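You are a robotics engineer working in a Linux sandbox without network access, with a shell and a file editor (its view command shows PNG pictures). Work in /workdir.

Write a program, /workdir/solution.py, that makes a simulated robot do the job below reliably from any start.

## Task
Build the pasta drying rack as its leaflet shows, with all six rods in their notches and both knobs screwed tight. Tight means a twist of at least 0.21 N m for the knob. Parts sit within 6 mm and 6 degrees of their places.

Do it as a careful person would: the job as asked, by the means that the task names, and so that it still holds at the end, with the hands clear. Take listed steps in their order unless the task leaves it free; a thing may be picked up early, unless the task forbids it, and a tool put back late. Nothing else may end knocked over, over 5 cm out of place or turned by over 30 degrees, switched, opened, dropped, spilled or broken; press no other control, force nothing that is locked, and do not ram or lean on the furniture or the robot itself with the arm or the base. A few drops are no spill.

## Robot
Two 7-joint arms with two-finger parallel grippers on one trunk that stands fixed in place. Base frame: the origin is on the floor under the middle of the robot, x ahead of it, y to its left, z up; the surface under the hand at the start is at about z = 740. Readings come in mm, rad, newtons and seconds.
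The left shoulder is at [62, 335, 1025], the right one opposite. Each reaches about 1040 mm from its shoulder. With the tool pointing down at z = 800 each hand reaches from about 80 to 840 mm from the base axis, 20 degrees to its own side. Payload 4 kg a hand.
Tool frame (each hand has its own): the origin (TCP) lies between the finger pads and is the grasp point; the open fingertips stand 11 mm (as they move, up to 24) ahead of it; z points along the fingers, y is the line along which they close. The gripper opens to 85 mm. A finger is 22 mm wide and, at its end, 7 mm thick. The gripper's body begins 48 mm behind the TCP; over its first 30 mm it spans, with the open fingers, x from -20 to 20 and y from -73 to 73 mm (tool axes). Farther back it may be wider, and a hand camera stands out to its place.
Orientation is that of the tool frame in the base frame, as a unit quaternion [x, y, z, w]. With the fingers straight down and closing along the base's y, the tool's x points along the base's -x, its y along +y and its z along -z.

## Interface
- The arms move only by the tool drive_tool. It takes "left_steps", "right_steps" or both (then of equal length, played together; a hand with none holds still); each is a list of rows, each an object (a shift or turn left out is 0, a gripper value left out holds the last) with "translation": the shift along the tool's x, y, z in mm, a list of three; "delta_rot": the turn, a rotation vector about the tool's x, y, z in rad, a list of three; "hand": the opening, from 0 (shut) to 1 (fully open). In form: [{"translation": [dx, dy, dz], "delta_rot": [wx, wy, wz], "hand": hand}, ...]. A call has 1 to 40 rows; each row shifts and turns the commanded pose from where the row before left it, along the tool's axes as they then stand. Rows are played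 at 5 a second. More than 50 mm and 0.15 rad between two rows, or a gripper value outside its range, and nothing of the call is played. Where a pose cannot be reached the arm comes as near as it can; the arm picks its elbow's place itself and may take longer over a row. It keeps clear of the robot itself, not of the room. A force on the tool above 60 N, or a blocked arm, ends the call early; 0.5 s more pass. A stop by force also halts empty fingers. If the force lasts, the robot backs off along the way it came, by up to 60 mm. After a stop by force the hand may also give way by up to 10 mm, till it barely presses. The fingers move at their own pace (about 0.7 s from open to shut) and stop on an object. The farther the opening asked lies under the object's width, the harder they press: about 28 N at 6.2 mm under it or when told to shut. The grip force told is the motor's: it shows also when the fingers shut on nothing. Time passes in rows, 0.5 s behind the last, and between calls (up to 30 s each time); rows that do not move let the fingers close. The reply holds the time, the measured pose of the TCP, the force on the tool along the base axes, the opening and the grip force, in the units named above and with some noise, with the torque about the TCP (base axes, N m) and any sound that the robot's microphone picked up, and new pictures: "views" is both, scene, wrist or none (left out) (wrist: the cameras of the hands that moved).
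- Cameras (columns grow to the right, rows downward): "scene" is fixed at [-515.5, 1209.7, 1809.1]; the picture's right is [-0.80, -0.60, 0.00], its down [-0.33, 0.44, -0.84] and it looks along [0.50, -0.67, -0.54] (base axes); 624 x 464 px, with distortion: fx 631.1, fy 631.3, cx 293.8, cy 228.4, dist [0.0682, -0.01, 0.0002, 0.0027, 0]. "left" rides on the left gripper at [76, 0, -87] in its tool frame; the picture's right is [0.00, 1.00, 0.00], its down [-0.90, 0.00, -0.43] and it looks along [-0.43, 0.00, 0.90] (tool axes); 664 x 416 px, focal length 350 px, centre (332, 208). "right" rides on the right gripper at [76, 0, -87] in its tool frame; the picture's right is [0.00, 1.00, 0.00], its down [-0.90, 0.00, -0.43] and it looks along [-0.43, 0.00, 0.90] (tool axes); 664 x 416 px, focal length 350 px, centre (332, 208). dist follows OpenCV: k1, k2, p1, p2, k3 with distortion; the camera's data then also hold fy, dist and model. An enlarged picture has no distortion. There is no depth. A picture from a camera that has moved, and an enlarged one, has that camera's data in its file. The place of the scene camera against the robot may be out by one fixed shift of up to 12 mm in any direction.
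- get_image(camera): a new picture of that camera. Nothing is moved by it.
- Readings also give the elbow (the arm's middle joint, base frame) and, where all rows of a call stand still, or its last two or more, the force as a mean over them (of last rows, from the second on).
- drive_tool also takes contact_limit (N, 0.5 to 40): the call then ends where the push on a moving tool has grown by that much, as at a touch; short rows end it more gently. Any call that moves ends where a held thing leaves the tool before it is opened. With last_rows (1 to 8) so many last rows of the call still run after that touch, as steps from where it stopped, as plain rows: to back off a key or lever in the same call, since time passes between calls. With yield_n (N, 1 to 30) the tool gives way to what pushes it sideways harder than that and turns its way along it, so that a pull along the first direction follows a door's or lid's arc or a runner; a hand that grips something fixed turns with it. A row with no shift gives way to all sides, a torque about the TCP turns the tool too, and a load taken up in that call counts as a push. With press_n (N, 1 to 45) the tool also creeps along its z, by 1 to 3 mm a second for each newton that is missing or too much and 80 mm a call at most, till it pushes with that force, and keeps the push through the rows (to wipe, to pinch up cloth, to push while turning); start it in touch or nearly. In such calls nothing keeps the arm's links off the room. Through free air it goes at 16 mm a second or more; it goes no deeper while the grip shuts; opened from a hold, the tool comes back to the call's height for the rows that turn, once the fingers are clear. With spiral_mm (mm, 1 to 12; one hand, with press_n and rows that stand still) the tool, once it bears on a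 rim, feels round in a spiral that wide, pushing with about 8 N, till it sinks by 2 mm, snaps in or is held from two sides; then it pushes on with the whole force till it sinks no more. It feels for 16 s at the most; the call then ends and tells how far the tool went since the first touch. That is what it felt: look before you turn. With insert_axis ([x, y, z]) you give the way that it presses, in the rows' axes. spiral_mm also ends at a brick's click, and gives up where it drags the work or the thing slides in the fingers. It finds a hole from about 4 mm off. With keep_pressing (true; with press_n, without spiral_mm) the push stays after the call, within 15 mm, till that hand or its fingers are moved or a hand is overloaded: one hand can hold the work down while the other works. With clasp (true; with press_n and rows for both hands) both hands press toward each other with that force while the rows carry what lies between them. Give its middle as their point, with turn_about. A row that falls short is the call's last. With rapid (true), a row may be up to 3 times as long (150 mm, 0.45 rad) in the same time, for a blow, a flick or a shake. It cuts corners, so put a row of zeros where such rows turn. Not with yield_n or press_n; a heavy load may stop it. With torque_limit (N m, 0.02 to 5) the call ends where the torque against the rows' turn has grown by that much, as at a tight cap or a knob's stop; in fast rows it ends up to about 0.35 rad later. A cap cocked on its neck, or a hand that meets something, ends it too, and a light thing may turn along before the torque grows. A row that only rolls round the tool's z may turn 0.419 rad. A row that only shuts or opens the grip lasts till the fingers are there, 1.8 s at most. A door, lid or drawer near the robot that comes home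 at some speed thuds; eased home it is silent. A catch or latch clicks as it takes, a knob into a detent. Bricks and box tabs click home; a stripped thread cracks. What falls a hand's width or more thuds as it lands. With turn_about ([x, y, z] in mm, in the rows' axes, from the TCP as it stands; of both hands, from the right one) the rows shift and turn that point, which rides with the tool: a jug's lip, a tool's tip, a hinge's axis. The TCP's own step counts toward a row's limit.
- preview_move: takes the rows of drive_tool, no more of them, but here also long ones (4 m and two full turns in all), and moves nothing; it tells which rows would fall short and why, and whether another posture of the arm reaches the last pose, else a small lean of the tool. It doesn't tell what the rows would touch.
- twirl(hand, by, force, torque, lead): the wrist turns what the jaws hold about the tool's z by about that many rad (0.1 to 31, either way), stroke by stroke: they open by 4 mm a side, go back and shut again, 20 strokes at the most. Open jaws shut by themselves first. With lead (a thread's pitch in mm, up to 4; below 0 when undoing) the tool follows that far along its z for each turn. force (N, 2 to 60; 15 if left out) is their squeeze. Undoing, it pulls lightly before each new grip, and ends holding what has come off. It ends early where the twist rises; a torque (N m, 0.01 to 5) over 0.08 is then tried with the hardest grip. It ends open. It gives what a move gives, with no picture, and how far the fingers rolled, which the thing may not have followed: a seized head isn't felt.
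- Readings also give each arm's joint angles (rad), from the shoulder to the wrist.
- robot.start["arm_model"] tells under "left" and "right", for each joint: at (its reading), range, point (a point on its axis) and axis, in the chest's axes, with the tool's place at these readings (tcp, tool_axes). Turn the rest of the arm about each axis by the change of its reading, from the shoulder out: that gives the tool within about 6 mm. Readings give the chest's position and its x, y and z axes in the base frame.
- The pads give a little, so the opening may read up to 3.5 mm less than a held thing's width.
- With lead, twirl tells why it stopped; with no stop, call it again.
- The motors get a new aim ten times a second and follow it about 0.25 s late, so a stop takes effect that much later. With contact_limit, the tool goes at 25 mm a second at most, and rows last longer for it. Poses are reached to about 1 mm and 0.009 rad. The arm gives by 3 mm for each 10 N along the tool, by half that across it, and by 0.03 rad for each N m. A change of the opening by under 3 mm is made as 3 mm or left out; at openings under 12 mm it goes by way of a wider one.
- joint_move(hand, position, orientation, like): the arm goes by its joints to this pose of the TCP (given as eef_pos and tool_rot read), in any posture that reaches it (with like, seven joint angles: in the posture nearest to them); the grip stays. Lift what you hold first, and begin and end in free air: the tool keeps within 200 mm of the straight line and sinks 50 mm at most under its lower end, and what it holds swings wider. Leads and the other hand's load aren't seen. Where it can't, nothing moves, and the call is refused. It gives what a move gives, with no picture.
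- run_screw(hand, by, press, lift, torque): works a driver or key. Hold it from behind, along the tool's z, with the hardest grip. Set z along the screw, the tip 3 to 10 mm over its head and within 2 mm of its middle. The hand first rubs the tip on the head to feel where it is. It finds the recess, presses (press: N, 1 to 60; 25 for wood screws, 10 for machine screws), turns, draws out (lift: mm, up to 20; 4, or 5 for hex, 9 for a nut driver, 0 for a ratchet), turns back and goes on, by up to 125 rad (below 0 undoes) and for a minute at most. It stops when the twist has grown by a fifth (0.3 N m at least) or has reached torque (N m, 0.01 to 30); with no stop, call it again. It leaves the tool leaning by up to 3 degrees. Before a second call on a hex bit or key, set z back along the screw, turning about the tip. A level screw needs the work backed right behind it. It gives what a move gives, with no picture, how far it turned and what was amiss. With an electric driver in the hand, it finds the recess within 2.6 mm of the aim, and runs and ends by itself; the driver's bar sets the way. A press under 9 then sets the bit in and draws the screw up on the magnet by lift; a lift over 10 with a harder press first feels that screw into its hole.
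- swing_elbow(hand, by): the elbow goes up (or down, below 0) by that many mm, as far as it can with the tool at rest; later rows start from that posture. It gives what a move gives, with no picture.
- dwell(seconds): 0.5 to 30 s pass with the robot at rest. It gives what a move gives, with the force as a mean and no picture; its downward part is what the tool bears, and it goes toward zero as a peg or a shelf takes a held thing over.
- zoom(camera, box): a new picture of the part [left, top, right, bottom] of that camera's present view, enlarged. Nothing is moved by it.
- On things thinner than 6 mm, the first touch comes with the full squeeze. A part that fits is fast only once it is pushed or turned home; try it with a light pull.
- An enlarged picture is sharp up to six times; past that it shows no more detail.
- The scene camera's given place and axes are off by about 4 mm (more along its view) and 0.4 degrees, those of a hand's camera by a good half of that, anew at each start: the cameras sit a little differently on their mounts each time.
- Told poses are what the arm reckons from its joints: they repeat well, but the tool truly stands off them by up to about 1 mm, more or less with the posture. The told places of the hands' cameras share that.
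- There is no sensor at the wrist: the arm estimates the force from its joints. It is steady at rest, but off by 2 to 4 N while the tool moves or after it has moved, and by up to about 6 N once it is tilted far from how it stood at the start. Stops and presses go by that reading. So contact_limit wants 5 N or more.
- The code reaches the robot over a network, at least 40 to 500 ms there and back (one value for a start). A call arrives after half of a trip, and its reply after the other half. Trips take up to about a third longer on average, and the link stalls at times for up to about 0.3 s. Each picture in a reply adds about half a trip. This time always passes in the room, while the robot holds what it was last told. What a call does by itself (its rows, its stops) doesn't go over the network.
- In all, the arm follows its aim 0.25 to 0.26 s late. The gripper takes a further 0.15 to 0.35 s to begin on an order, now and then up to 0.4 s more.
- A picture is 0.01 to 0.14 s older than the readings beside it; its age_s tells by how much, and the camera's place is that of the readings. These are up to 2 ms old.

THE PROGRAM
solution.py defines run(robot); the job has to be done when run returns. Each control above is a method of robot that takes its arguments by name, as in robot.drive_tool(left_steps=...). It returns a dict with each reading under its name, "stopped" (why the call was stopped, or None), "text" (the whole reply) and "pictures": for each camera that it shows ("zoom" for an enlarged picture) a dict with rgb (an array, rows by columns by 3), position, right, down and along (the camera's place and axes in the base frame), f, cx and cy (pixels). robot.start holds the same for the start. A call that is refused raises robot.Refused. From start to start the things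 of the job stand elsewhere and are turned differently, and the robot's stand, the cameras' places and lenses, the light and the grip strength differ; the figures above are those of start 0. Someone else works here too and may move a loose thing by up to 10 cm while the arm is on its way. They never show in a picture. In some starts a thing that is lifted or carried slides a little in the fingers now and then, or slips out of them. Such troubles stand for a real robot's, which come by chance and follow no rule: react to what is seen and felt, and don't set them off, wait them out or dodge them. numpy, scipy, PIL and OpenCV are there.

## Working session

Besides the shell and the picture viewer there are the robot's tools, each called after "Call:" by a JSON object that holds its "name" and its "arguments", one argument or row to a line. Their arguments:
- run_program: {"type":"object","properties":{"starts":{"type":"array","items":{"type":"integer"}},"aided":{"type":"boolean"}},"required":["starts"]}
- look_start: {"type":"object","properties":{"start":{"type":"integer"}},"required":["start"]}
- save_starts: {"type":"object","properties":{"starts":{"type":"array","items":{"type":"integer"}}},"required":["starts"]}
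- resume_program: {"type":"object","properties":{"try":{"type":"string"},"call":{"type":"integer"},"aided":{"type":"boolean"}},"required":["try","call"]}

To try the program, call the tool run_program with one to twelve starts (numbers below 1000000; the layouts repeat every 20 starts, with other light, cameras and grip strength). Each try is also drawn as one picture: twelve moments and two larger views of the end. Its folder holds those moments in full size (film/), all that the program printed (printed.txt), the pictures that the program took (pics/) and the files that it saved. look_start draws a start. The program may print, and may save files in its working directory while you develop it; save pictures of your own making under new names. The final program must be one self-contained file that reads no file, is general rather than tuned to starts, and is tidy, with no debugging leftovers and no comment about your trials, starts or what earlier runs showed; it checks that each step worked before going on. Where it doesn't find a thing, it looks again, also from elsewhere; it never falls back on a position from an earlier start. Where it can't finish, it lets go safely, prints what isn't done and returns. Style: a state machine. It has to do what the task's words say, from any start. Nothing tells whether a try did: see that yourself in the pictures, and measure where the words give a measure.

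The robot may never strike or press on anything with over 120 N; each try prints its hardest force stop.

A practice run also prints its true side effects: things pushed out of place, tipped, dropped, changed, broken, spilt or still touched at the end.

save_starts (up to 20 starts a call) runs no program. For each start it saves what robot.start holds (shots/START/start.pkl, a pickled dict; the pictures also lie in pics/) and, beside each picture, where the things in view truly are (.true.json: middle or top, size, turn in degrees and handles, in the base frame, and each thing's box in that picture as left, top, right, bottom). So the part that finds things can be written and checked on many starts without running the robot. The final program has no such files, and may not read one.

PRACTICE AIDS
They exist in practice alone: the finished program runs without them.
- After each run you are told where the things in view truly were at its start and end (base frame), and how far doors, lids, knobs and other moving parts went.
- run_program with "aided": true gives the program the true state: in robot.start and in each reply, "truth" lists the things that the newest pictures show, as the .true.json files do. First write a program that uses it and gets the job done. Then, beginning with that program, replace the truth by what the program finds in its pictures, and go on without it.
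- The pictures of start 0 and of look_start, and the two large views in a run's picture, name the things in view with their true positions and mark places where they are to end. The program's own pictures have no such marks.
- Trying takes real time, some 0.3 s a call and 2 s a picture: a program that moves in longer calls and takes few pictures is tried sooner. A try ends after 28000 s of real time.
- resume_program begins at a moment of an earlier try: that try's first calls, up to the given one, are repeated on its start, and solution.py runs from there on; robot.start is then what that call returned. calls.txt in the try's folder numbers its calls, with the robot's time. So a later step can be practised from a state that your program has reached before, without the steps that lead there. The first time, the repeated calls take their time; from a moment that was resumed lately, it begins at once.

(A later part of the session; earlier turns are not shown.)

```bash
cd /workdir/dev; wc -l p*_*.py; cat p1_geometry.py p2_vision.py
```

```text
  290 p1_geometry.py
  180 p2_vision.py
  248 p3_arm.py
  159 p4_parts.py
  356 p5_plan.py
  402 p6_find.py
  383 p7_job.py
 2018 total
import contextlib
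import copy
import enum
import functools
import itertools
from collections import Counter
from dataclasses import dataclass

import cv2
import numpy as np
from scipy.ndimage import gaussian_filter1d, maximum_filter, maximum_filter1d
from scipy.spatial.transform import Rotation

# ----------------------------------------------------------------------------
# Poses: 4 x 4 matrices, millimetres
# ----------------------------------------------------------------------------

X, Y, UP = np.eye(3)
LEVEL = np.eye(4)


def frame(rot=np.eye(3), pos=(0, 0, 0)):
    pose = np.eye(4)
    pose[:3, :3], pose[:3, 3] = rot, pos
    return pose


def shift(x=0.0, y=0.0, z=0.0):
    return frame(pos=(x, y, z))


def turn(axis, degrees):
    return frame(Rotation.from_euler(axis, degrees, degrees=True).as_matrix())


def twist(six):
    return frame(Rotation.from_rotvec(six[3:]).as_matrix(), six[:3])


def untwist(pose):
    return np.r_[pose[:3, 3], Rotation.from_matrix(pose[:3, :3]).as_rotvec()]


def inv(pose):
    return frame(pose[:3, :3].T, -pose[:3, :3].T @ pose[:3, 3])


def apply(pose, points):
    return np.asarray(points, float) @ pose[:3, :3].T + pose[:3, 3]


def norm(vectors):
    return np.linalg.norm(vectors, axis=-1)


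def unit(vectors):
    vectors = np.asarray(vectors, float)
    return vectors / (norm(vectors)[..., None] + 1e-12)


def heading(vector):
    return np.degrees(np.arctan2(vector[1], vector[0]))


def angle(a, b):
    return np.degrees(np.arccos(np.clip(unit(a) @ unit(b), -1, 1)))


def gap(a, b):
    """Distance (mm) and angle (degrees) between two poses."""
    six = untwist(inv(a) @ b)
    return norm(six[:3]), np.degrees(norm(six[3:]))


def nearest_twin(pose, twins, like):
    """Of the poses that look like this one, the one that is turned most nearly like another."""
    return min((pose @ twin for twin in twins), key=lambda each: gap(each, like)[1])


def spread(mm, degrees):
    """Standard deviations of a pose along and about its own axes."""
    return np.r_[np.broadcast_to(mm, 3), np.radians(np.broadcast_to(degrees, 3))].astype(float)


# ----------------------------------------------------------------------------
# Shapes of the parts
# ----------------------------------------------------------------------------

BEVEL = 0.2


class Shape:
    """Solids (which hide and collide) and edges (which show in pictures) of a rigid thing."""

    def __init__(self, name):
        self.name = name
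        self.boxes, self.drums, self.edges, self.walls = [], [], [], []

    def corners(self):
        return np.array(self.edges, float)[:, 0]

    def extent(self):
        return np.abs(self.corners).max(0)

    def axis(self):
        """The direction of its longest side."""
        return np.eye(3)[np.argmax(self.extent)]

    def outline(self, polygon, z):
        corners = [(x, y, z) for x, y in polygon]
        self.edges += zip(corners, corners[1:] + corners[:1])
        return self

    def solid(self, lo, hi):
        self.boxes.append((lo, hi))
        return self

    def block(self, width, length, z0, z1, x=0.0, bevel=BEVEL):
        """A box with all of its edges, which are rounded and so show a little inside."""
        polygon = rectangle(width - 2 * bevel, length - 2 * bevel, x)
        self.outline(polygon, z0 + bevel).outline(polygon, z1 - bevel)
        self.edges += [((a, b, z0), (a, b, z1)) for a, b in polygon]
        return self.solid((x - width / 2, -length / 2, z0), (x + width / 2, length / 2, z1))

    def drum(self, polygon, z0, z1):
        """A round body about z; its flank shows only where it turns away from the camera."""
        self.walls.append((np.array(polygon), z0, z1))
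        self.drums.append((norm(polygon).min(), z0, z1))
        return self.outline(polygon, z0).outline(polygon, z1)


def rectangle(width, length, x=0.0):
    return [(x + a * width / 2, b * length / 2) for a, b in ((-1, -1), (1, -1), (1, 1), (-1, 1))]


def circle(radius, count=24, lobes=0.0):
    turns = np.arange(count) * 2 * np.pi / count
    radii = radius - lobes * (1 - np.cos(8 * turns)) / 2
    return list(zip(radii * np.cos(turns), radii * np.sin(turns)))


SOCKET_X = 115.0
NOTCH_Y = (-96.0, -62.0, -28.0, 28.0, 62.0, 96.0)


def base_shape():
    """Origin in the middle of the sockets' top plane, x from socket to socket."""
    shape = Shape("base").block(280, 170, -54, -36, bevel=0.3)
    for x in (-SOCKET_X, SOCKET_X):
        shape.block(42, 60, -35.3, 0, x, 0.45).outline(rectangle(19.2, 29.2, x), -0.3)
    return shape


def post_shape():
    """Origin in the middle of the whole length, z toward the stud."""
    return Shape("post").block(18, 28, -112, 68).block(12, 20, 68, 97).drum(circle(2.8, 12), 97, 112)


def arm_shape():
    """Origin in the middle, y along the arm, the notches on top and open toward +x."""
    shape = Shape("arm").solid((-13, -112, -11), (13, 112, -1)).solid((-13, -112, -1), (-5, 112, 11))
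    x, y, z = 13 - BEVEL, 112 - BEVEL, 11 - BEVEL
    comb, start = [(-x, y), (-x, -y), (x, -y)], -112
    for mid in NOTCH_Y:
        a, b = mid - 6.8, mid + 6.8
        comb += [(x, a), (-4.8, a), (-4.8, b), (x, b)]
        shape.edges += [((x, a, z), (x, a, -1)), ((x, a, -1), (x, b, -1)), ((x, b, -1), (x, b, z))]
        shape.solid((-5, start, -1), (13, a, 11))
        start = b
    shape.solid((-5, start, -1), (13, 112, 11)).outline(comb + [(x, y)], z).outline(rectangle(2 * x, 2 * y), -z)
    shape.edges += [((a, b, -z), (a, b, z)) for a, b in rectangle(2 * x, 2 * y)]
    return shape.outline(rectangle(13.2, 21.2), z).outline(rectangle(13.2, 21.2), -z)


def keeper_shape():
    shape = Shape("keeper").block(26, 224, -5, 5)
    return shape.outline(rectangle(13.2, 21.2), 5 - BEVEL).outline(rectangle(13.2, 21.2), BEVEL - 5)


def rod_shape():
    """Origin in the middle, z along the rod, whose ends are chamfered."""
    shape = Shape("rod").drum(circle(6), -116.5, 116.5)
    shape.drums.append((4.5, -118, 118))
    return shape.outline(circle(4.5, 12), -118).outline(circle(4.5, 12), 118)


def knob_shape():
    """Origin in the middle, z toward the lobed head, x through a lobe."""
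    shape = Shape("knob").drum(circle(16, 48, 1.5), -4, 8.5).drum(circle(13), -10, -4)
    shape.drums.append((13.2, 8.5, 10))
    return shape.outline(circle(14.8, 48, 1.4), 10).outline(circle(3.2, 12), 10).outline(circle(3.4, 12), -10)


def board_shape():
    """A board that the parts come on. Origin in the middle of its top, x toward its rim."""
    return Shape("board").block(330, 260, -10, 0, bevel=0.4).block(6, 260, 0, 16, 162, 0.4)


def fence_shape(cradles):
    """What stands up from a board: the rim and, on the one for the rods, two rails of cradles."""
    shape = Shape("fence").solid((159, -130, 0), (165, 130, 16))
    for y in (-78, 78) if cradles else ():
        shape.solid((-155, y - 6, 0), (152, y + 6, 8)).solid((-155, y - 6, 0), (58, y + 6, 15))
    return shape


def leaflet_shape():
    """Origin in the middle of the lower edge, z up along the leaning sheet, y to its back."""
    shape = Shape("leaflet").solid((-212, 0, 0), (212, 70, 305))
    corners = [(-210, 0, 0), (210, 0, 0), (210, 0, 303), (-210, 0, 303)]
    shape.edges += zip(corners, corners[1:] + corners[:1])
    return shape


def finger_shape(width):
    """The fingers at this opening, in the tool's frame, a little larger than they are."""
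    shape, half, tip = Shape("fingers"), width / 2, fingertip(width)
    for side in (-1, 1):
        for x, inner, outer, z0, z1 in ((12.5, half - 1.0, half + 9, tip - 40, tip + 1.5),
                                        (9, half, half + 15, tip - 40, tip - 4),
                                        (15, half - 1.0, half + 28, tip - 70, tip - 33),
                                        (21, 0, 75, -80, tip - 58)):
            y0, y1 = sorted((side * inner, side * outer))
            shape.solid((-x, y0, z0), (x, y1, z1))
    return shape


def fingertip(width):
    """How far the fingertips stand ahead of the TCP: they swing forward as they close."""
    return float(np.interp(width, (0, 20, 40, 60, 75, 85), (24.3, 23.8, 22.0, 18.6, 14.6, 11.0)))


BASE, POST, ARM, KEEPER, ROD, KNOB = base_shape(), post_shape(), arm_shape(), keeper_shape(), rod_shape(), knob_shape()
BOARD, RIM, CRADLES, LEAFLET = board_shape(), fence_shape(False), fence_shape(True), leaflet_shape()


def hidden(shape, pose, eye, points, margin=0.45):
    """Which of the points does this shape hide from the eye?"""
    back = inv(pose)
    origin, ends = apply(back, eye), apply(back, points)
    ray = ends - origin
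    ray[np.abs(ray) < 1e-9] = 1e-9
    result = np.zeros(len(points), bool)
    for lo, hi in shape.boxes:
        a, b = (np.add(lo, margin) - origin) / ray, (np.subtract(hi, margin) - origin) / ray
        enter, leave = np.minimum(a, b).max(1), np.maximum(a, b).min(1)
        result |= (enter < leave) & (enter < 1) & (leave > 0)
    for radius, z0, z1 in shape.drums:
        a, b = (z0 + margin - origin[2]) / ray[:, 2], (z1 - margin - origin[2]) / ray[:, 2]
        enter, leave = np.maximum(np.minimum(a, b), 0), np.minimum(np.maximum(a, b), 1)
        nearest = np.clip(-(ray[:, :2] @ origin[:2]) / norm(ray[:, :2]) ** 2, enter, leave)
        result |= (enter < leave) & (norm(origin[:2] + nearest[:, None] * ray[:, :2]) < radius - margin)
    return result


def edge_points(shape, eye, pitch):
    """Points on the edges and contours as seen from the eye (own frame), their directions and shares of edge."""
    edges = list(shape.edges)
    for polygon, z0, z1 in shape.walls:
        side = np.roll(polygon, -1, 0) - polygon
        facing = ((eye[:2] - polygon) * np.c_[side[:, 1], -side[:, 0]]).sum(1) > 0
        edges += [((x, y, z0), (x, y, z1)) for x, y in polygon[facing != np.roll(facing, 1)]]
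    starts, ends = np.array(edges, float).transpose(1, 0, 2)
    length = norm(ends - starts)
    count = np.ceil(length / pitch).astype(int)
    which = np.repeat(np.arange(len(count)), count)
    part = (np.arange(len(which)) - np.repeat(np.cumsum(count) - count, count) + 0.5) / count[which]
    along = (ends - starts)[which]
    return starts[which] + part[:, None] * along, unit(along), (length / count)[which]


class Clutter:
    """Things (shape, pose) as a set of boxes, for measuring gaps."""

    def __init__(self, things):
        boxes = [(pose, lo, hi) for shape, pose in things
                 for lo, hi in shape.boxes + [((-r, -r, z0), (r, r, z1)) for r, z0, z1 in shape.drums]]
        poses, lo, hi = (np.array(column, float) for column in zip(*boxes))
        self.rot, self.half = poses[:, :3, :3], (hi - lo)[:, None] / 2
        self.offset = poses[:, None, :3, 3] @ self.rot + (lo + hi)[:, None] / 2

    def gaps(self, balls):
        """The gap between each ball (x, y, z, radius) and the nearest box."""
        beyond = np.abs(balls.reshape(-1, 4)[:, :3] @ self.rot - self.offset) - self.half
        outside = np.maximum(beyond, 0)
        distance = np.sqrt(np.einsum("ijk,ijk->ij", outside, outside).min(0))
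        return distance.reshape(balls.shape[:-1]) - balls[..., 3]


# ----------------------------------------------------------------------------
# Fitting a shape to the edges in pictures
# ----------------------------------------------------------------------------

class View:
    """One picture of a hand's camera, with the poses of the camera and the tool."""

    def __init__(self, picture, camera, tool, width, load=None):
        self.rgb = picture["rgb"]
        self.screens = [(finger_shape(width), tool)] + ([(load.kind.shape, tool @ load.pose)] if load else [])
        self.focal, self.centre = picture["f"], np.array([picture["cx"], picture["cy"]])
        self.camera, self.tool, self.width = camera, tool, width
        self.size = np.array(self.rgb.shape[1::-1])
        self.smooth = cv2.GaussianBlur(self.rgb.astype(np.float32), (0, 0), 0.7) + 20

    def tones(self):
        """How warm and how light each pixel is, against the table's wood, which fills much of a wide picture."""
        red, green, blue = cv2.split(np.log(self.smooth - 12))
        free = slice(int(0.6 * self.size[1]))
        return np.dstack([red - blue - np.percentile((red - blue)[free], 80), green - np.median(green[free])])

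    def in_tool_frame(self):
        """The same picture for finding what the hand holds."""
        view = copy.copy(self)
        view.camera, view.tool, view.screens = inv(self.tool) @ self.camera, LEVEL, [(self.screens[0][0], LEVEL)]
        return view

    def project(self, points):
        """Pixels and depths of points of the base frame."""
        local = apply(inv(self.camera), points)
        depth = np.maximum(local[..., 2], 1e-3)
        return self.centre + self.focal * local[..., :2] / depth[..., None], depth

    def sample(self, image, pixels):
        grid = (pixels - 0.5).astype(np.float32).reshape(len(pixels), -1, 2)
        values = cv2.remap(image, grid, None, cv2.INTER_LINEAR, borderMode=cv2.BORDER_REPLICATE)
        return values.reshape(pixels.shape[:-1] + image.shape[2:])

    def sees(self, points, screens=()):
        """Which points lie in the picture, hidden by neither the hand nor the screens (shape, pose)?"""
        pixels, depth = self.project(points)
        seen = (depth > 30) & (pixels > 3).all(-1) & (pixels < self.size - 3).all(-1)
        for shape, pose in [*self.screens, *screens]:
            seen[seen] = ~hidden(shape, pose, self.camera[:3, 3], points[seen])
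        return seen


class Traces:
    """Edge strength across each visible piece of edge of a shape, and how the piece moves with the pose."""

    STEP = 0.75

    def __init__(self, view, shape, pose, reach, screens=()):
        eye = view.camera[:3, 3]
        pixel = norm(eye - pose[:3, 3]) / view.focal
        local, direction, length = edge_points(shape, apply(inv(pose), eye), max(4.0, 5 * pixel))
        keep = view.sees(apply(pose, local), [(shape, pose), *screens])
        if shape is ROD:  # Its flanks are shaded, so that from afar it looks thinner than it is.
            local[:, :2] *= 1 - np.clip(pixel - 0.5, 0, 1) / 6
        pixels, depth = view.project(apply(pose, local))
        tangent = view.project(apply(pose, local + direction * length[:, None]))[0] - pixels
        keep &= norm(tangent) * depth / view.focal > 0.3 * length
        self.count = keep.sum()
        if self.count == 0:
            return
        local, pixels, tangent = local[keep], pixels[keep], tangent[keep]
        self.scale = depth[keep] / view.focal
        self.weight = norm(tangent) * self.scale / 4.0
        normal = unit(tangent)[:, ::-1] * (1, -1)
        self.half = int(np.clip(reach / np.median(self.scale) / self.STEP, 5, 110)) + 2
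        across = np.arange(-self.half, self.half + 1) * self.STEP
        along = np.linspace(-0.4, 0.4, 5)
        grid = (pixels[:, None, None] + across[None, :, None, None] * normal[:, None, None]
                + along[None, None, :, None] * tangent[:, None, None])
        profile = view.sample(view.smooth, grid).mean(2)
        slope = gaussian_filter1d(profile, 0.9, axis=1, order=1, mode="nearest") / self.STEP
        self.find_peaks(norm(slope), norm(slope / profile)[:, 1:-1])
        offset = (pixels - view.centre) / view.focal
        self.push = np.c_[normal, -(normal * offset).sum(1)] @ view.camera[:3, :3].T
        own = self.push @ pose[:3, :3]
        self.jacobian = np.c_[own, np.cross(local, own)]

    def find_peaks(self, slope, contrast, keep=5):
        left, mid, right = slope[:, :-2], slope[:, 1:-1], slope[:, 2:]
        peak = (mid > left) & (mid >= right)
        strength = np.where(peak, contrast ** 2 / (contrast ** 2 + EDGE_SLOPE ** 2) + 0.3 * np.minimum(contrast, 0.3), 0)
        place = np.arange(1 - self.half, self.half) + 0.5 * (left - right) / np.minimum(left - 2 * mid + right, -1e-9)
        best = np.argsort(-strength, 1)[:, :keep + self.half // 12]
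        self.strength = np.take_along_axis(strength, best, 1)
        self.place = np.take_along_axis(np.where(peak, place, 0), best, 1) * self.STEP * self.scale[:, None]
        self.strength, self.place = self.strength.astype(np.float32), self.place.astype(np.float32)


EDGE_SLOPE = 0.045


class Evidence:
    """The traces of one shape in several views, taken together."""

    def __init__(self, views, shape, pose, reach, screens=()):
        self.traces = [Traces(view, shape, pose, reach, screens) for view in views]
        found = [trace for trace in self.traces if trace.count]
        self.count = sum(trace.count for trace in found)
        if not found:
            return
        most = max(trace.place.shape[1] for trace in found)
        for name in ("place", "strength"):
            setattr(self, name, np.vstack([np.pad(getattr(t, name), ((0, 0), (0, most - t.place.shape[1])))
                                           for t in found]))
        for name in ("weight", "scale", "jacobian"):
            setattr(self, name, np.concatenate([getattr(trace, name) for trace in found]))

    def match(self, moved, slack):
        """Where the picture's edge is for each piece (mm across it), and how surely."""
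        width = np.hypot(slack, 0.6 * self.scale)
        belief = self.strength * np.exp(-0.5 * ((self.place - moved[:, None]) / width[:, None]) ** 2)
        total = belief.sum(1) + 1e-9
        return (belief * self.place).sum(1) / total, total / (total + 0.25), belief.max(1)

    def search(self, deviation, reach):
        """The best change of the pose, by sampling ever more closely around the best changes so far."""
        motion = (self.jacobian * deviation).astype(np.float32)
        say = self.weight * rarity(self.jacobian, self.weight, deviation)
        power, axes = np.linalg.eigh(motion.T @ (motion * say[:, None]) / say.sum())
        power = np.maximum(power, 1e-6)
        finest = max(0.35, 0.45 * np.median(self.scale))
        widths = np.geomspace(max(finest, 0.3 * np.sqrt(power[-1])), finest, 4)
        chance = np.random.default_rng(0)
        samples = np.vstack([np.zeros(6), chance.normal(size=(1500, 6))])
        for width in widths:
            bins = np.arange(-2 * reach, 2 * reach, width / 2, dtype=np.float32)
            blur = np.hypot(width, 0.4 * self.scale).astype(np.float32)[:, None, None]
            table = (self.strength[:, :, None] * np.exp(-0.5 * ((self.place[:, :, None] - bins) / blur) ** 2)).max(1)
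            index = np.clip((motion @ samples.T.astype(np.float32) - bins[0]) * (2 / width) + 0.5, 0, len(bins) - 1)
            score = say @ np.take_along_axis(table, index.astype(int), 1) * (1 - 0.008 * norm(samples) ** 2)
            best = samples[np.argsort(-score)[:30]]
            steps = chance.normal(size=(25, 30, 6)) * np.minimum(0.6 * width / np.sqrt(power), 0.6) @ axes.T
            samples = np.vstack([best, *(best + steps)])
        return deviation * best[0], finest


def rarity(jacobian, weight, deviation):
    """More say for the few pieces of edge, such as the ends of a bar, that alone fix some direction."""
    motion = jacobian * deviation
    normal = motion.T @ (motion * weight[:, None]) / weight.sum() + 0.02 * np.eye(6)
    lever = (motion @ np.linalg.inv(normal) * motion).sum(1)
    return np.clip(lever / max(np.median(lever), 1e-9), 1, 5)


class Fit:
    """The pose of a shape that agrees best with the views, given a guess and its deviation."""

    def __init__(self, views, shape, guess, deviation, screens=()):
        self.shape, self.pose, self.support, self.length = shape, guess, 0.0, 0.0
        sway = np.cross(np.diag(shape.extent), deviation[3:]).ravel()
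        reach = float(np.clip(1.35 * norm(np.r_[deviation[:3], sway]), 2.0, 24.0))
        for stage in range(3):
            evidence = Evidence(views, shape, self.pose, reach if stage == 0 else 2.0, screens)
            if evidence.count < 8:
                return
            step, slack = evidence.search(deviation, reach) if stage == 0 else (np.zeros(6), 0.6 / stage)
            drift = untwist(inv(guess) @ self.pose)
            for width in np.geomspace(max(slack, 0.25) * 1.3, 0.25, 6):
                target, belief, best = evidence.match(evidence.jacobian @ step, width)
                weight = evidence.weight * belief / (0.5 ** 2 + evidence.scale ** 2)
                self.information = evidence.jacobian.T @ (evidence.jacobian * weight[:, None])
                step = np.linalg.solve(self.information + np.diag(deviation ** -2.0),
                                       evidence.jacobian.T @ (weight * target) - drift / deviation ** 2)
            self.pose = self.pose @ twist(step)
        best = evidence.match(evidence.jacobian @ step, 0.4)[2]
        say = evidence.weight * np.sqrt(rarity(evidence.jacobian, evidence.weight, spread(1.0, 0.6)))
        self.support = min(np.average(np.minimum(best, 1), weights=each) for each in (say, evidence.weight))
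        self.length = 4.0 * evidence.weight.sum()

    def merit(self):
        """The support, counting for less where little of the shape is in sight."""
        return self.support * min(self.length / self.shape.extent.max() / 4, 1)
```

```bash
cd /workdir/dev; cat p3_arm.py p4_parts.py
```

```text
# ----------------------------------------------------------------------------
# Arms: postures, clearances and moves
# ----------------------------------------------------------------------------

class Trouble(Exception):
    """A step did not go as planned."""


class Lost(Trouble):
    """A thing is not where it was last seen or held."""


def about(axis, angles):
    """Rotation matrices about one axis for an array of angles."""
    return Rotation.from_rotvec(np.multiply.outer(angles, axis)).as_matrix()


class Kinematics:
    """A seven-joint arm, taken as shoulder, elbow and wrist."""

    SWIVELS = np.radians(np.arange(-70, 71, 10))

    def __init__(self, model, chest):
        points, axes = apply(chest, model["point"]), np.array(model["axis"]) @ chest[:3, :3].T
        tool = chest @ frame(np.array(model["tool_axes"]).T, model["tcp"])
        for j in reversed(range(7)):
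            back = shift(*points[j]) @ twist(np.r_[0, 0, 0, -axes[j] * model["at"][j]]) @ shift(*-points[j])
            points[j + 1:], axes[j + 1:] = apply(back, points[j + 1:]), axes[j + 1:] @ back[:3, :3].T
            tool = back @ tool
        self.points, self.axes, self.home = points, unit(axes), tool
        self.signs = np.sign(axes[:, 1] + axes[:, 2])
        self.low, self.high = np.array(model["range"]).T
        self.shoulder = np.r_[points[0, :2], points[1, 2]]
        self.upper, self.fore, self.wrist = np.diff([points[1, 2], points[3, 2], points[5, 2], tool[2, 3]])

    def forward(self, joints):
        """The elbow, the wrist and the tool's pose at these joint angles."""
        pose, places = np.eye(4), []
        for point, rot in zip(self.points, Rotation.from_rotvec(self.axes * joints[:, None]).as_matrix()):
            places.append(apply(pose, point))
            pose = pose @ frame(rot, point - rot @ point)
        return places[3], places[5], pose @ self.home

    def solve(self, tool):
        """For each swivel of the elbow: joint angles, the elbow's place, and a strain (infinite if out of reach)."""
        count = len(self.SWIVELS)
        line = tool[:3, 3] - self.wrist * tool[:3, 2] - self.shoulder
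        span, line = norm(line), unit(line)
        if not 260 < span < self.upper + self.fore - 9:
            return np.zeros((count, 7)), np.zeros((count, 3)), np.full(count, np.inf)
        lean = np.arccos((self.upper ** 2 + span ** 2 - self.fore ** 2) / (2 * self.upper * span))
        out = about(line, self.SWIVELS) @ unit(UP - line * line[2])
        upper = np.cos(lean) * line + np.sin(lean) * out
        fore = unit(span * line - self.upper * upper)
        hinge = unit(np.cross(upper, fore))
        first = np.stack([np.cross(hinge, upper), hinge, upper], -1)
        second = np.stack([np.cross(hinge, fore), hinge, fore], -1)
        last = second.transpose(0, 2, 1) @ tool[:3, :3] @ self.home[:3, :3].T
        bend = np.arccos((upper * fore).sum(1))
        joints = np.c_[self.euler(first), bend, self.euler(last)] * self.signs
        room = np.minimum(joints - self.low, self.high - joints)
        strain = (np.maximum(0.55 - room, 0) ** 2).sum(1) * 8 + 0.8 * self.SWIVELS ** 2
        strain += 8 * np.maximum(0.5 - joints[:, 5], 0) ** 2 + 8 * np.maximum(0.3 - joints[:, 1], 0) ** 2
        strain += 0.1 * joints[:, 4] ** 2
        return joints, self.shoulder + self.upper * upper, np.where(room.min(1) > 0.07, strain, np.inf)

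    @staticmethod
    def euler(rot):
        return np.c_[np.arctan2(rot[:, 1, 2], rot[:, 0, 2]), np.arccos(np.clip(rot[:, 2, 2], -1, 1)),
                     np.arctan2(rot[:, 2, 1], -rot[:, 2, 0])]


def lattice(xs, ys, zs, radius):
    return [(x, y, z, radius) for x in xs for y in ys for z in zs]


@functools.cache
def hand_balls(width):
    """The gripper at this opening as balls (x, y, z, radius) in the tool's frame."""
    half, tip = width / 2, fingertip(width)
    knuckle = np.interp(width, (0, 85), (44, 60))
    balls = lattice((-7.5, 0, 7.5), (-half - 3.5, half + 3.5), tip - np.array([3.5, 10, 17, 24]), 3.5)
    balls += lattice((-4, 4), (-half - 10, half + 10), tip - np.array([8.5, 15, 23]), 3.5)
    balls += lattice((-6, 6), (-half - 8, half + 8), (tip - 32, tip - 42), 7)
    balls += lattice((-6, 6), (-(half + knuckle + 8) / 2, (half + knuckle + 8) / 2), (tip - 54,), 12)
    balls += lattice((-5, 5), (-knuckle, -24, 0, 24, knuckle), (-63, -78), 15)
    balls += lattice((0,), (0,), (-108, -135), 40) + lattice((0,), (0,), (-170, -210, -250), 44)
    balls += [(81, 0, -97, 21), (52, 0, -110, 12)] + lattice((68,), (-28, 0, 28), (-165,), 22)
    return np.array(balls)


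@functools.cache
def part_balls(shape):
    """A part as a row of balls along its longest side, in its own frame."""
    radius = (shape.extent * (1 - shape.axis)).max()
    steps = np.linspace(-1, 1, 15) * (shape.extent.max() - radius)
    return np.c_[np.outer(steps, shape.axis), np.full(15, radius)]


def placed(pose, balls):
    return np.c_[apply(pose, balls[:, :3]), balls[:, 3]]


def link_balls(shoulder, elbow, wrist):
    steps = np.linspace(0, 1, 7)[1:, None]
    centres = np.vstack([shoulder + steps * (elbow - shoulder), elbow + steps * (wrist - elbow)])
    return np.c_[centres, np.repeat([62.0, 54.0], 6)]


class Hand:
    """One arm with its gripper and camera."""

    def __init__(self, robot, side):
        self.robot, self.side = robot, side
        start = robot.start
        chest = frame(np.array(start["chest axes"]).T, start["chest position"])
        self.arm = Kinematics(start["arm_model"][side], chest)
        self.load, self.load_width = None, 0.0
        self.read(start)
        picture = start["pictures"][side]
        axes = Rotation.from_matrix(np.c_[picture["right"], picture["down"], picture["along"]]).as_matrix()
        self.mount = inv(self.tool) @ frame(axes, picture["position"])
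        self.focal, self.size = picture["f"], np.array(picture["rgb"].shape[1::-1])

    def read(self, reply):
        side = self.side
        self.tool = frame(Rotation.from_quat(reply[side + "_tool_rot"]).as_matrix(), reply[side + "_eef_pos"])
        self.joints = np.array(reply[side + "_joint angles"])
        self.width, self.squeeze = reply[side + "_grip_width"], reply[side + "_finger_force"]
        self.force = np.array(reply.get(side + "_mean force", reply[side + "_contact_force"]))
        self.stopped, self.text = reply["stopped"], reply["text"]
        self.still = False
        if self.load and self.width < self.load_width - 5:
            name, self.load = self.load.kind.name, None
            raise Lost(f"the {name} slipped out of the {side} hand")

    def play(self, rows, **options):
        """Play rows; a stop is expected only of a move with a limit."""
        for first in range(0, len(rows), 40):
            self.read(self.robot.drive_tool(**{self.side + "_steps": rows[first:first + 40]}, **options))
            if self.stopped and not options:
                raise Trouble(f"the {self.side} arm was stopped: {self.stopped}")
            if self.stopped:
                break

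    def drive(self, goal, pace=30.0, opening=None, **options):
        """Move the tool along a straight line, at pace mm a row."""
        six = untwist(inv(self.tool) @ goal)
        count = int(max(1, np.ceil(norm(six[:3]) / pace), np.ceil(norm(six[3:]) / 0.1)))
        rows = [{"translation": (about(-six[3:], k / count) @ six[:3] / count).tolist(),
                 "delta_rot": (six[3:] / count).tolist()} for k in range(count)]
        if opening is not None:
            rows[0]["hand"] = float(np.clip(opening / 85, 0, 1))
        self.play(rows, **options)

    def nudge(self, offset, pace=30.0, **options):
        """Shift the tool by an offset of the base frame."""
        self.drive(shift(*offset) @ self.tool, pace, **options)

    def rest(self):
        if not self.still:
            self.read(self.robot.dwell(seconds=0.5))
            self.still = True

    def descend(self, goal, points, way=UP, tolerance=0.3):
        """Come onto a pose against the given way until these points of the tool stand in line with their places.

        Each leg corrects the one before; as all run the same way, the joints' friction does not turn round.
        """
        for heights in ((12, 6, 0), (9, 6, 3, 0), (9, 6, 3, 0)):
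            for height in heights:
                self.drive(shift(*height * way) @ goal, 15)
            if norm(np.cross(apply(self.tool, points) - apply(goal, points), way)).max() < tolerance:
                break
            tolerance *= 1.5

    def grip(self, width):
        if abs(width - self.width) > 0.5 or width == 0:
            self.play([{"hand": float(np.clip(width / 85, 0, 1))}])

    def jump(self, goal, joints):
        """Go to the pose by the joints."""
        self.read(self.robot.joint_move(hand=self.side, position=goal[:3, 3].tolist(), like=joints.tolist(),
                                        orientation=Rotation.from_matrix(goal[:3, :3]).as_quat().tolist()))
        if self.stopped:
            raise Trouble(f"the {self.side} arm was stopped: {self.stopped}")

    def twirl(self, by, torque, lead):
        """Turn what the fingers hold, stroke by stroke; did the twist rise to the torque?"""
        self.read(self.robot.twirl(hand=self.side, by=by, force=15, torque=torque, lead=lead))
        if self.stopped and "torque" not in self.stopped:
            raise Trouble(f"the {self.side} hand was stopped in turning: {self.stopped}")
        return bool(self.stopped)

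    def look(self, points=None, margin=12.0):
        """A picture, enlarged to frame the given points as far as they are in sight."""
        self.rest()
        camera = self.tool @ self.mount
        if points is not None:
            local = apply(inv(camera), points)
            local = local[local[:, 2] > 30]
            pixels = np.clip(self.size / 2 + self.focal * local[:, :2] / local[:, 2:], 0, self.size)
            border = margin * self.focal / local[:, 2:]
            if len(local):
                lo, hi = (pixels - border).min(0), (pixels + border).max(0)
                size = self.size * np.clip(((np.minimum(hi, self.size) - np.maximum(lo, 0)) / self.size).max(), 0.25, 1)
                corner = np.clip((lo + hi - size) / 2, 0, self.size - size)
                if size[0] < 0.9 * self.size[0]:
                    reply = self.robot.zoom(camera=self.side, box=np.rint(np.r_[corner, corner + size]).astype(int).tolist())
                    return View(reply["pictures"]["zoom"], camera, self.tool, self.width, self.load)
        return View(self.robot.get_image(camera=self.side)["pictures"][self.side], camera, self.tool, self.width, self.load)

    def viewpoint(self, target, reach, yaw, lean=0.0, bearing=0.0, row=0.45):
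        """The tool's pose that shows the target at this height in the picture, from a camera that stands
        off the vertical by lean degrees toward the bearing."""
        own = self.mount[:3, :3] @ unit([0, (row - 0.5) * self.size[1], self.focal])
        rot = (turn("z", bearing) @ turn("y", lean) @ turn("z", yaw - bearing)
               @ turn("y", 180 - np.degrees(np.arctan2(own[0], own[2]))))
        return shift(*target) @ rot @ shift(*-(self.mount[:3, 3] + reach * own))


def calibrate(hand, views, shape, pose, deviation):
    """Correct the camera's mount from views of one thing from several sides; gives the thing's pose."""
    first_mount, first_pose = hand.mount, pose
    prior = np.r_[spread(2.5, 0.3), deviation] ** -2.0
    for stage in range(4):
        normal, count = np.diag(prior), 0
        right = -prior * np.r_[untwist(inv(first_mount) @ hand.mount), untwist(inv(first_pose) @ pose)]
        for view in views:
            view.camera = view.tool @ hand.mount
            fit = Fit([view], shape, pose, spread(3.0, 1.0) if stage < 2 else spread(1.0, 0.4))
            if fit.support < 0.5:
                continue
            count += 1
            to_own = inv(pose) @ view.camera
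            rot, lever = to_own[:3, :3], np.cross(np.eye(3), to_own[:3, 3])
            jacobian = np.c_[-np.block([[rot, lever @ rot], [np.zeros((3, 3)), rot]]), np.eye(6)]
            weight = np.linalg.inv(np.linalg.inv(fit.information + 1e-6 * np.eye(6)) + np.diag(spread(0.3, 0.1) ** 2))
            normal += jacobian.T @ weight @ jacobian
            right += jacobian.T @ weight @ untwist(inv(pose) @ fit.pose)
        if count < max(2, len(views) - 1):
            hand.mount = first_mount
            raise Lost(f"the {shape.name} is not where it was")
        step = np.linalg.solve(normal, right)
        hand.mount, pose = hand.mount @ twist(step[:6]), pose @ twist(step[6:])
    return pose


# ----------------------------------------------------------------------------
# The parts: how they are held, how they rest and where they belong
# ----------------------------------------------------------------------------

TABLE_Z = 740.0
TRAY_Z = 750.0
BASE_HEIGHT = 54.0
FINGER_HALF_WIDTH = 11.0
KNOB_FLATS = 29.8
KNOB_OPENING = 45.0


@dataclass(eq=False)
class Grasp:
    """The tool's pose in a part's frame, the pads' distance when shut and open, and how little it is liked."""
    tool: np.ndarray
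    width: float
    opening: float
    cost: float
    seats: bool


def pinch(tip, approach, across, width, cost, play=11.0, seats=True):
    tool = frame(np.c_[np.cross(across, approach), across, approach], tip - fingertip(width) * approach)
    return Grasp(tool, width, width + play, cost, seats)


def bar_grasps(shape, faces, tilts, toes, middle=0.0, offset=0.0, best_tilt=0.0, play=11.0):
    """Grasps across a bar from these faces, leaning along it, with the fingertips short of the far face by a toe."""
    along, half = shape.axis, np.rint(shape.extent)
    grasps = []
    for toe, face, tilt, flip in itertools.product(toes, faces, tilts, (1, -1)):
        cos, sin = np.cos(np.radians(tilt)), np.sin(np.radians(tilt))
        approach, across = -cos * face - sin * along, flip * np.cross(along, face)
        camera_side = np.sign(np.cross(across, approach) @ along)
        tip = (middle + offset * camera_side) * along + face * (toe - half @ abs(face) + FINGER_HALF_WIDTH * abs(sin))
        cost = abs(tilt - best_tilt) / 12 + (2.0 if best_tilt and camera_side > 0 else 0.0) + (toe - toes[0]) / 2
        grasps.append(pinch(tip, approach, across, 2 * half @ abs(across), cost, play))
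    return grasps


def knob_grasps():
    """Grasps on two pairs of lobes: from the head to screw it on, and from all round to turn it over."""
    grasps = []
    for phase, tilt in itertools.product(np.arange(22.5, 360, 45), range(-165, 181, 15)):
        rot = (turn("z", phase) @ turn("y", tilt))[:3, :3]
        depth = 7.0 if tilt == 0 else 6.0 if abs(tilt) % 90 == 0 else 3.0
        grasps.append(pinch(3 * UP - depth * rot[:, 2], -rot[:, 2], rot[:, 1], KNOB_FLATS,
                            min(abs(tilt), 45) / 15, seats=tilt == 0))
    return grasps


@dataclass(eq=False)
class Kind:
    """A sort of part.

    twins: turns after which it fits its place as before; rests: its poses on a level top;
    hover: the height over its seat at which it passes over everything; entry: the height at which it must fit;
    home: the height below which it counts as in; stop: the height down to which it is driven, at pace mm a row;
    nose: its points that go in first; sights: offsets of the tool (x, y, up) from which its place shows past it.
    """
    name: str
    shape: Shape
    grasps: list
    twins: list
    rests: list
    hover: float
    entry: float
    home: float
    stop: float
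    pace: float
    nose: list
    sights: list


def resting(shape, *turns):
    return [shift(z=-np.round(apply(rot, shape.corners)[:, 2].min())) @ rot for rot in turns]


HALF_TURNS = [LEVEL, turn("z", 180)]
POSTS = Kind("post", POST, bar_grasps(POST, (X, -X, Y, -Y), range(0, 56, 5), (3, 7), middle=-42.0, best_tilt=40.0),
             HALF_TURNS, resting(POST, turn("x", 90), turn("y", 90)),
             61.0, 36.0, 6.0, -2.0, 2.5, [(0, 0, -112)], [(0, 25, 0), (0, 0, -12)])
ARMS = Kind("notched arm", ARM, bar_grasps(ARM, (UP, -UP, X, -X), range(-45, 46, 15), (3, 7)),
            [LEVEL], resting(ARM, *[turn("y", roll) for roll in (0, 90, -90, 180)]),
            62.0, 29.0, 6.0, -2.0, 2.5, [(0, -10, -11), (0, 10, -11)], [(-25, 36, 0), (-25, -36, -8)])
RODS = Kind("rod", ROD, bar_grasps(ROD, (Y,), range(-30, 31, 10), (-4.5, 1.2), offset=42.0),
            [LEVEL, turn("y", 180)], resting(ROD, turn("x", 90)),
            70.0, 12.0, 6.0, -2.0, 2.5, [(0, 0, -110), (0, 0, 110)], [(-90, 0, 0), (0, 0, -40)])
KEEPERS = Kind("keeper strip", KEEPER, bar_grasps(KEEPER, (UP,), range(-30, 31, 10), (-3, 1.2, 3), play=6.5),
               HALF_TURNS, resting(KEEPER, LEVEL),
               42.0, 7.0, 4.5, -2.0, 2.5, [(0, -10, -5), (0, 10, -5)], [(-25, 36, 0), (-25, -36, -10)])
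KNOBS = Kind("knob", KNOB, knob_grasps(),
             [turn("z", yaw) for yaw in range(0, 360, 45)],
             resting(KNOB, LEVEL, *[turn("y", 90) @ turn("z", phase) for phase in np.arange(22.5, 360, 45)]),
             36.0, 12.0, 9.0, 2.0, 1.0, [(0, 0, -10)], [(-35, 25, 0), (-35, -25, -14)])
KINDS = (POSTS, ARMS, RODS, KEEPERS, KNOBS)


@dataclass(eq=False)
class Part:
    """A part, where it was last seen, the (hand, grasp) pairs that failed on it there, and whether it was seen well."""
    kind: Kind
    pose: np.ndarray
    failed: tuple = ()
    sure: bool = True

    @property
    def body(self):
        return self.kind.shape, self.pose

    @property
    def corners(self):
        return apply(self.pose, self.kind.shape.corners)

    def normalise(self):
        """Of the poses that look alike, take the one whose own top is uppermost."""
        up = self.pose[2, :3]
        if self.kind is RODS:
            self.pose = self.pose @ turn("z", heading(up) - 90)
        elif self.kind is KEEPERS and up[2] < 0:
            self.pose = self.pose @ turn("y", 180)


@dataclass
class Tray:
    """One of the blue boards that the parts come on."""
    pose: np.ndarray
    fence: Shape

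    def covers(self, points, margin=0.0):
        return (np.abs(apply(inv(self.pose), points)[:, :2]) < BOARD.extent[:2] + margin).all(1)


@dataclass(eq=False)
class Slot:
    """A place in the rack, in the base's frame. Places of one step may be filled in any order."""
    step: int
    kind: Kind
    pose: np.ndarray
    end: int = 0
    part: Part = None
    tight: bool = False

    @property
    def done(self):
        return bool(self.part) and (self.tight or self.kind is not KNOBS)


def rack_slots():
    """The leaflet's steps. The rods go in from the middle outward, which keeps the loose arms balanced."""
    slots = []
    for step, kind, height in ((0, POSTS, 76), (1, ARMS, 155), (5, KEEPERS, 171), (6, KNOBS, 186)):
        slots += [Slot(step, kind, turn("z", 180 * end) @ shift(-SOCKET_X, 0, height), end) for end in (0, 1)]
    for y in NOTCH_Y:
        slots.append(Slot(2 + int(abs(y) // 34), RODS, shift(0, y, 160) @ turn("z", 90) @ turn("x", 90)))
    return sorted(slots, key=lambda slot: slot.step)
```

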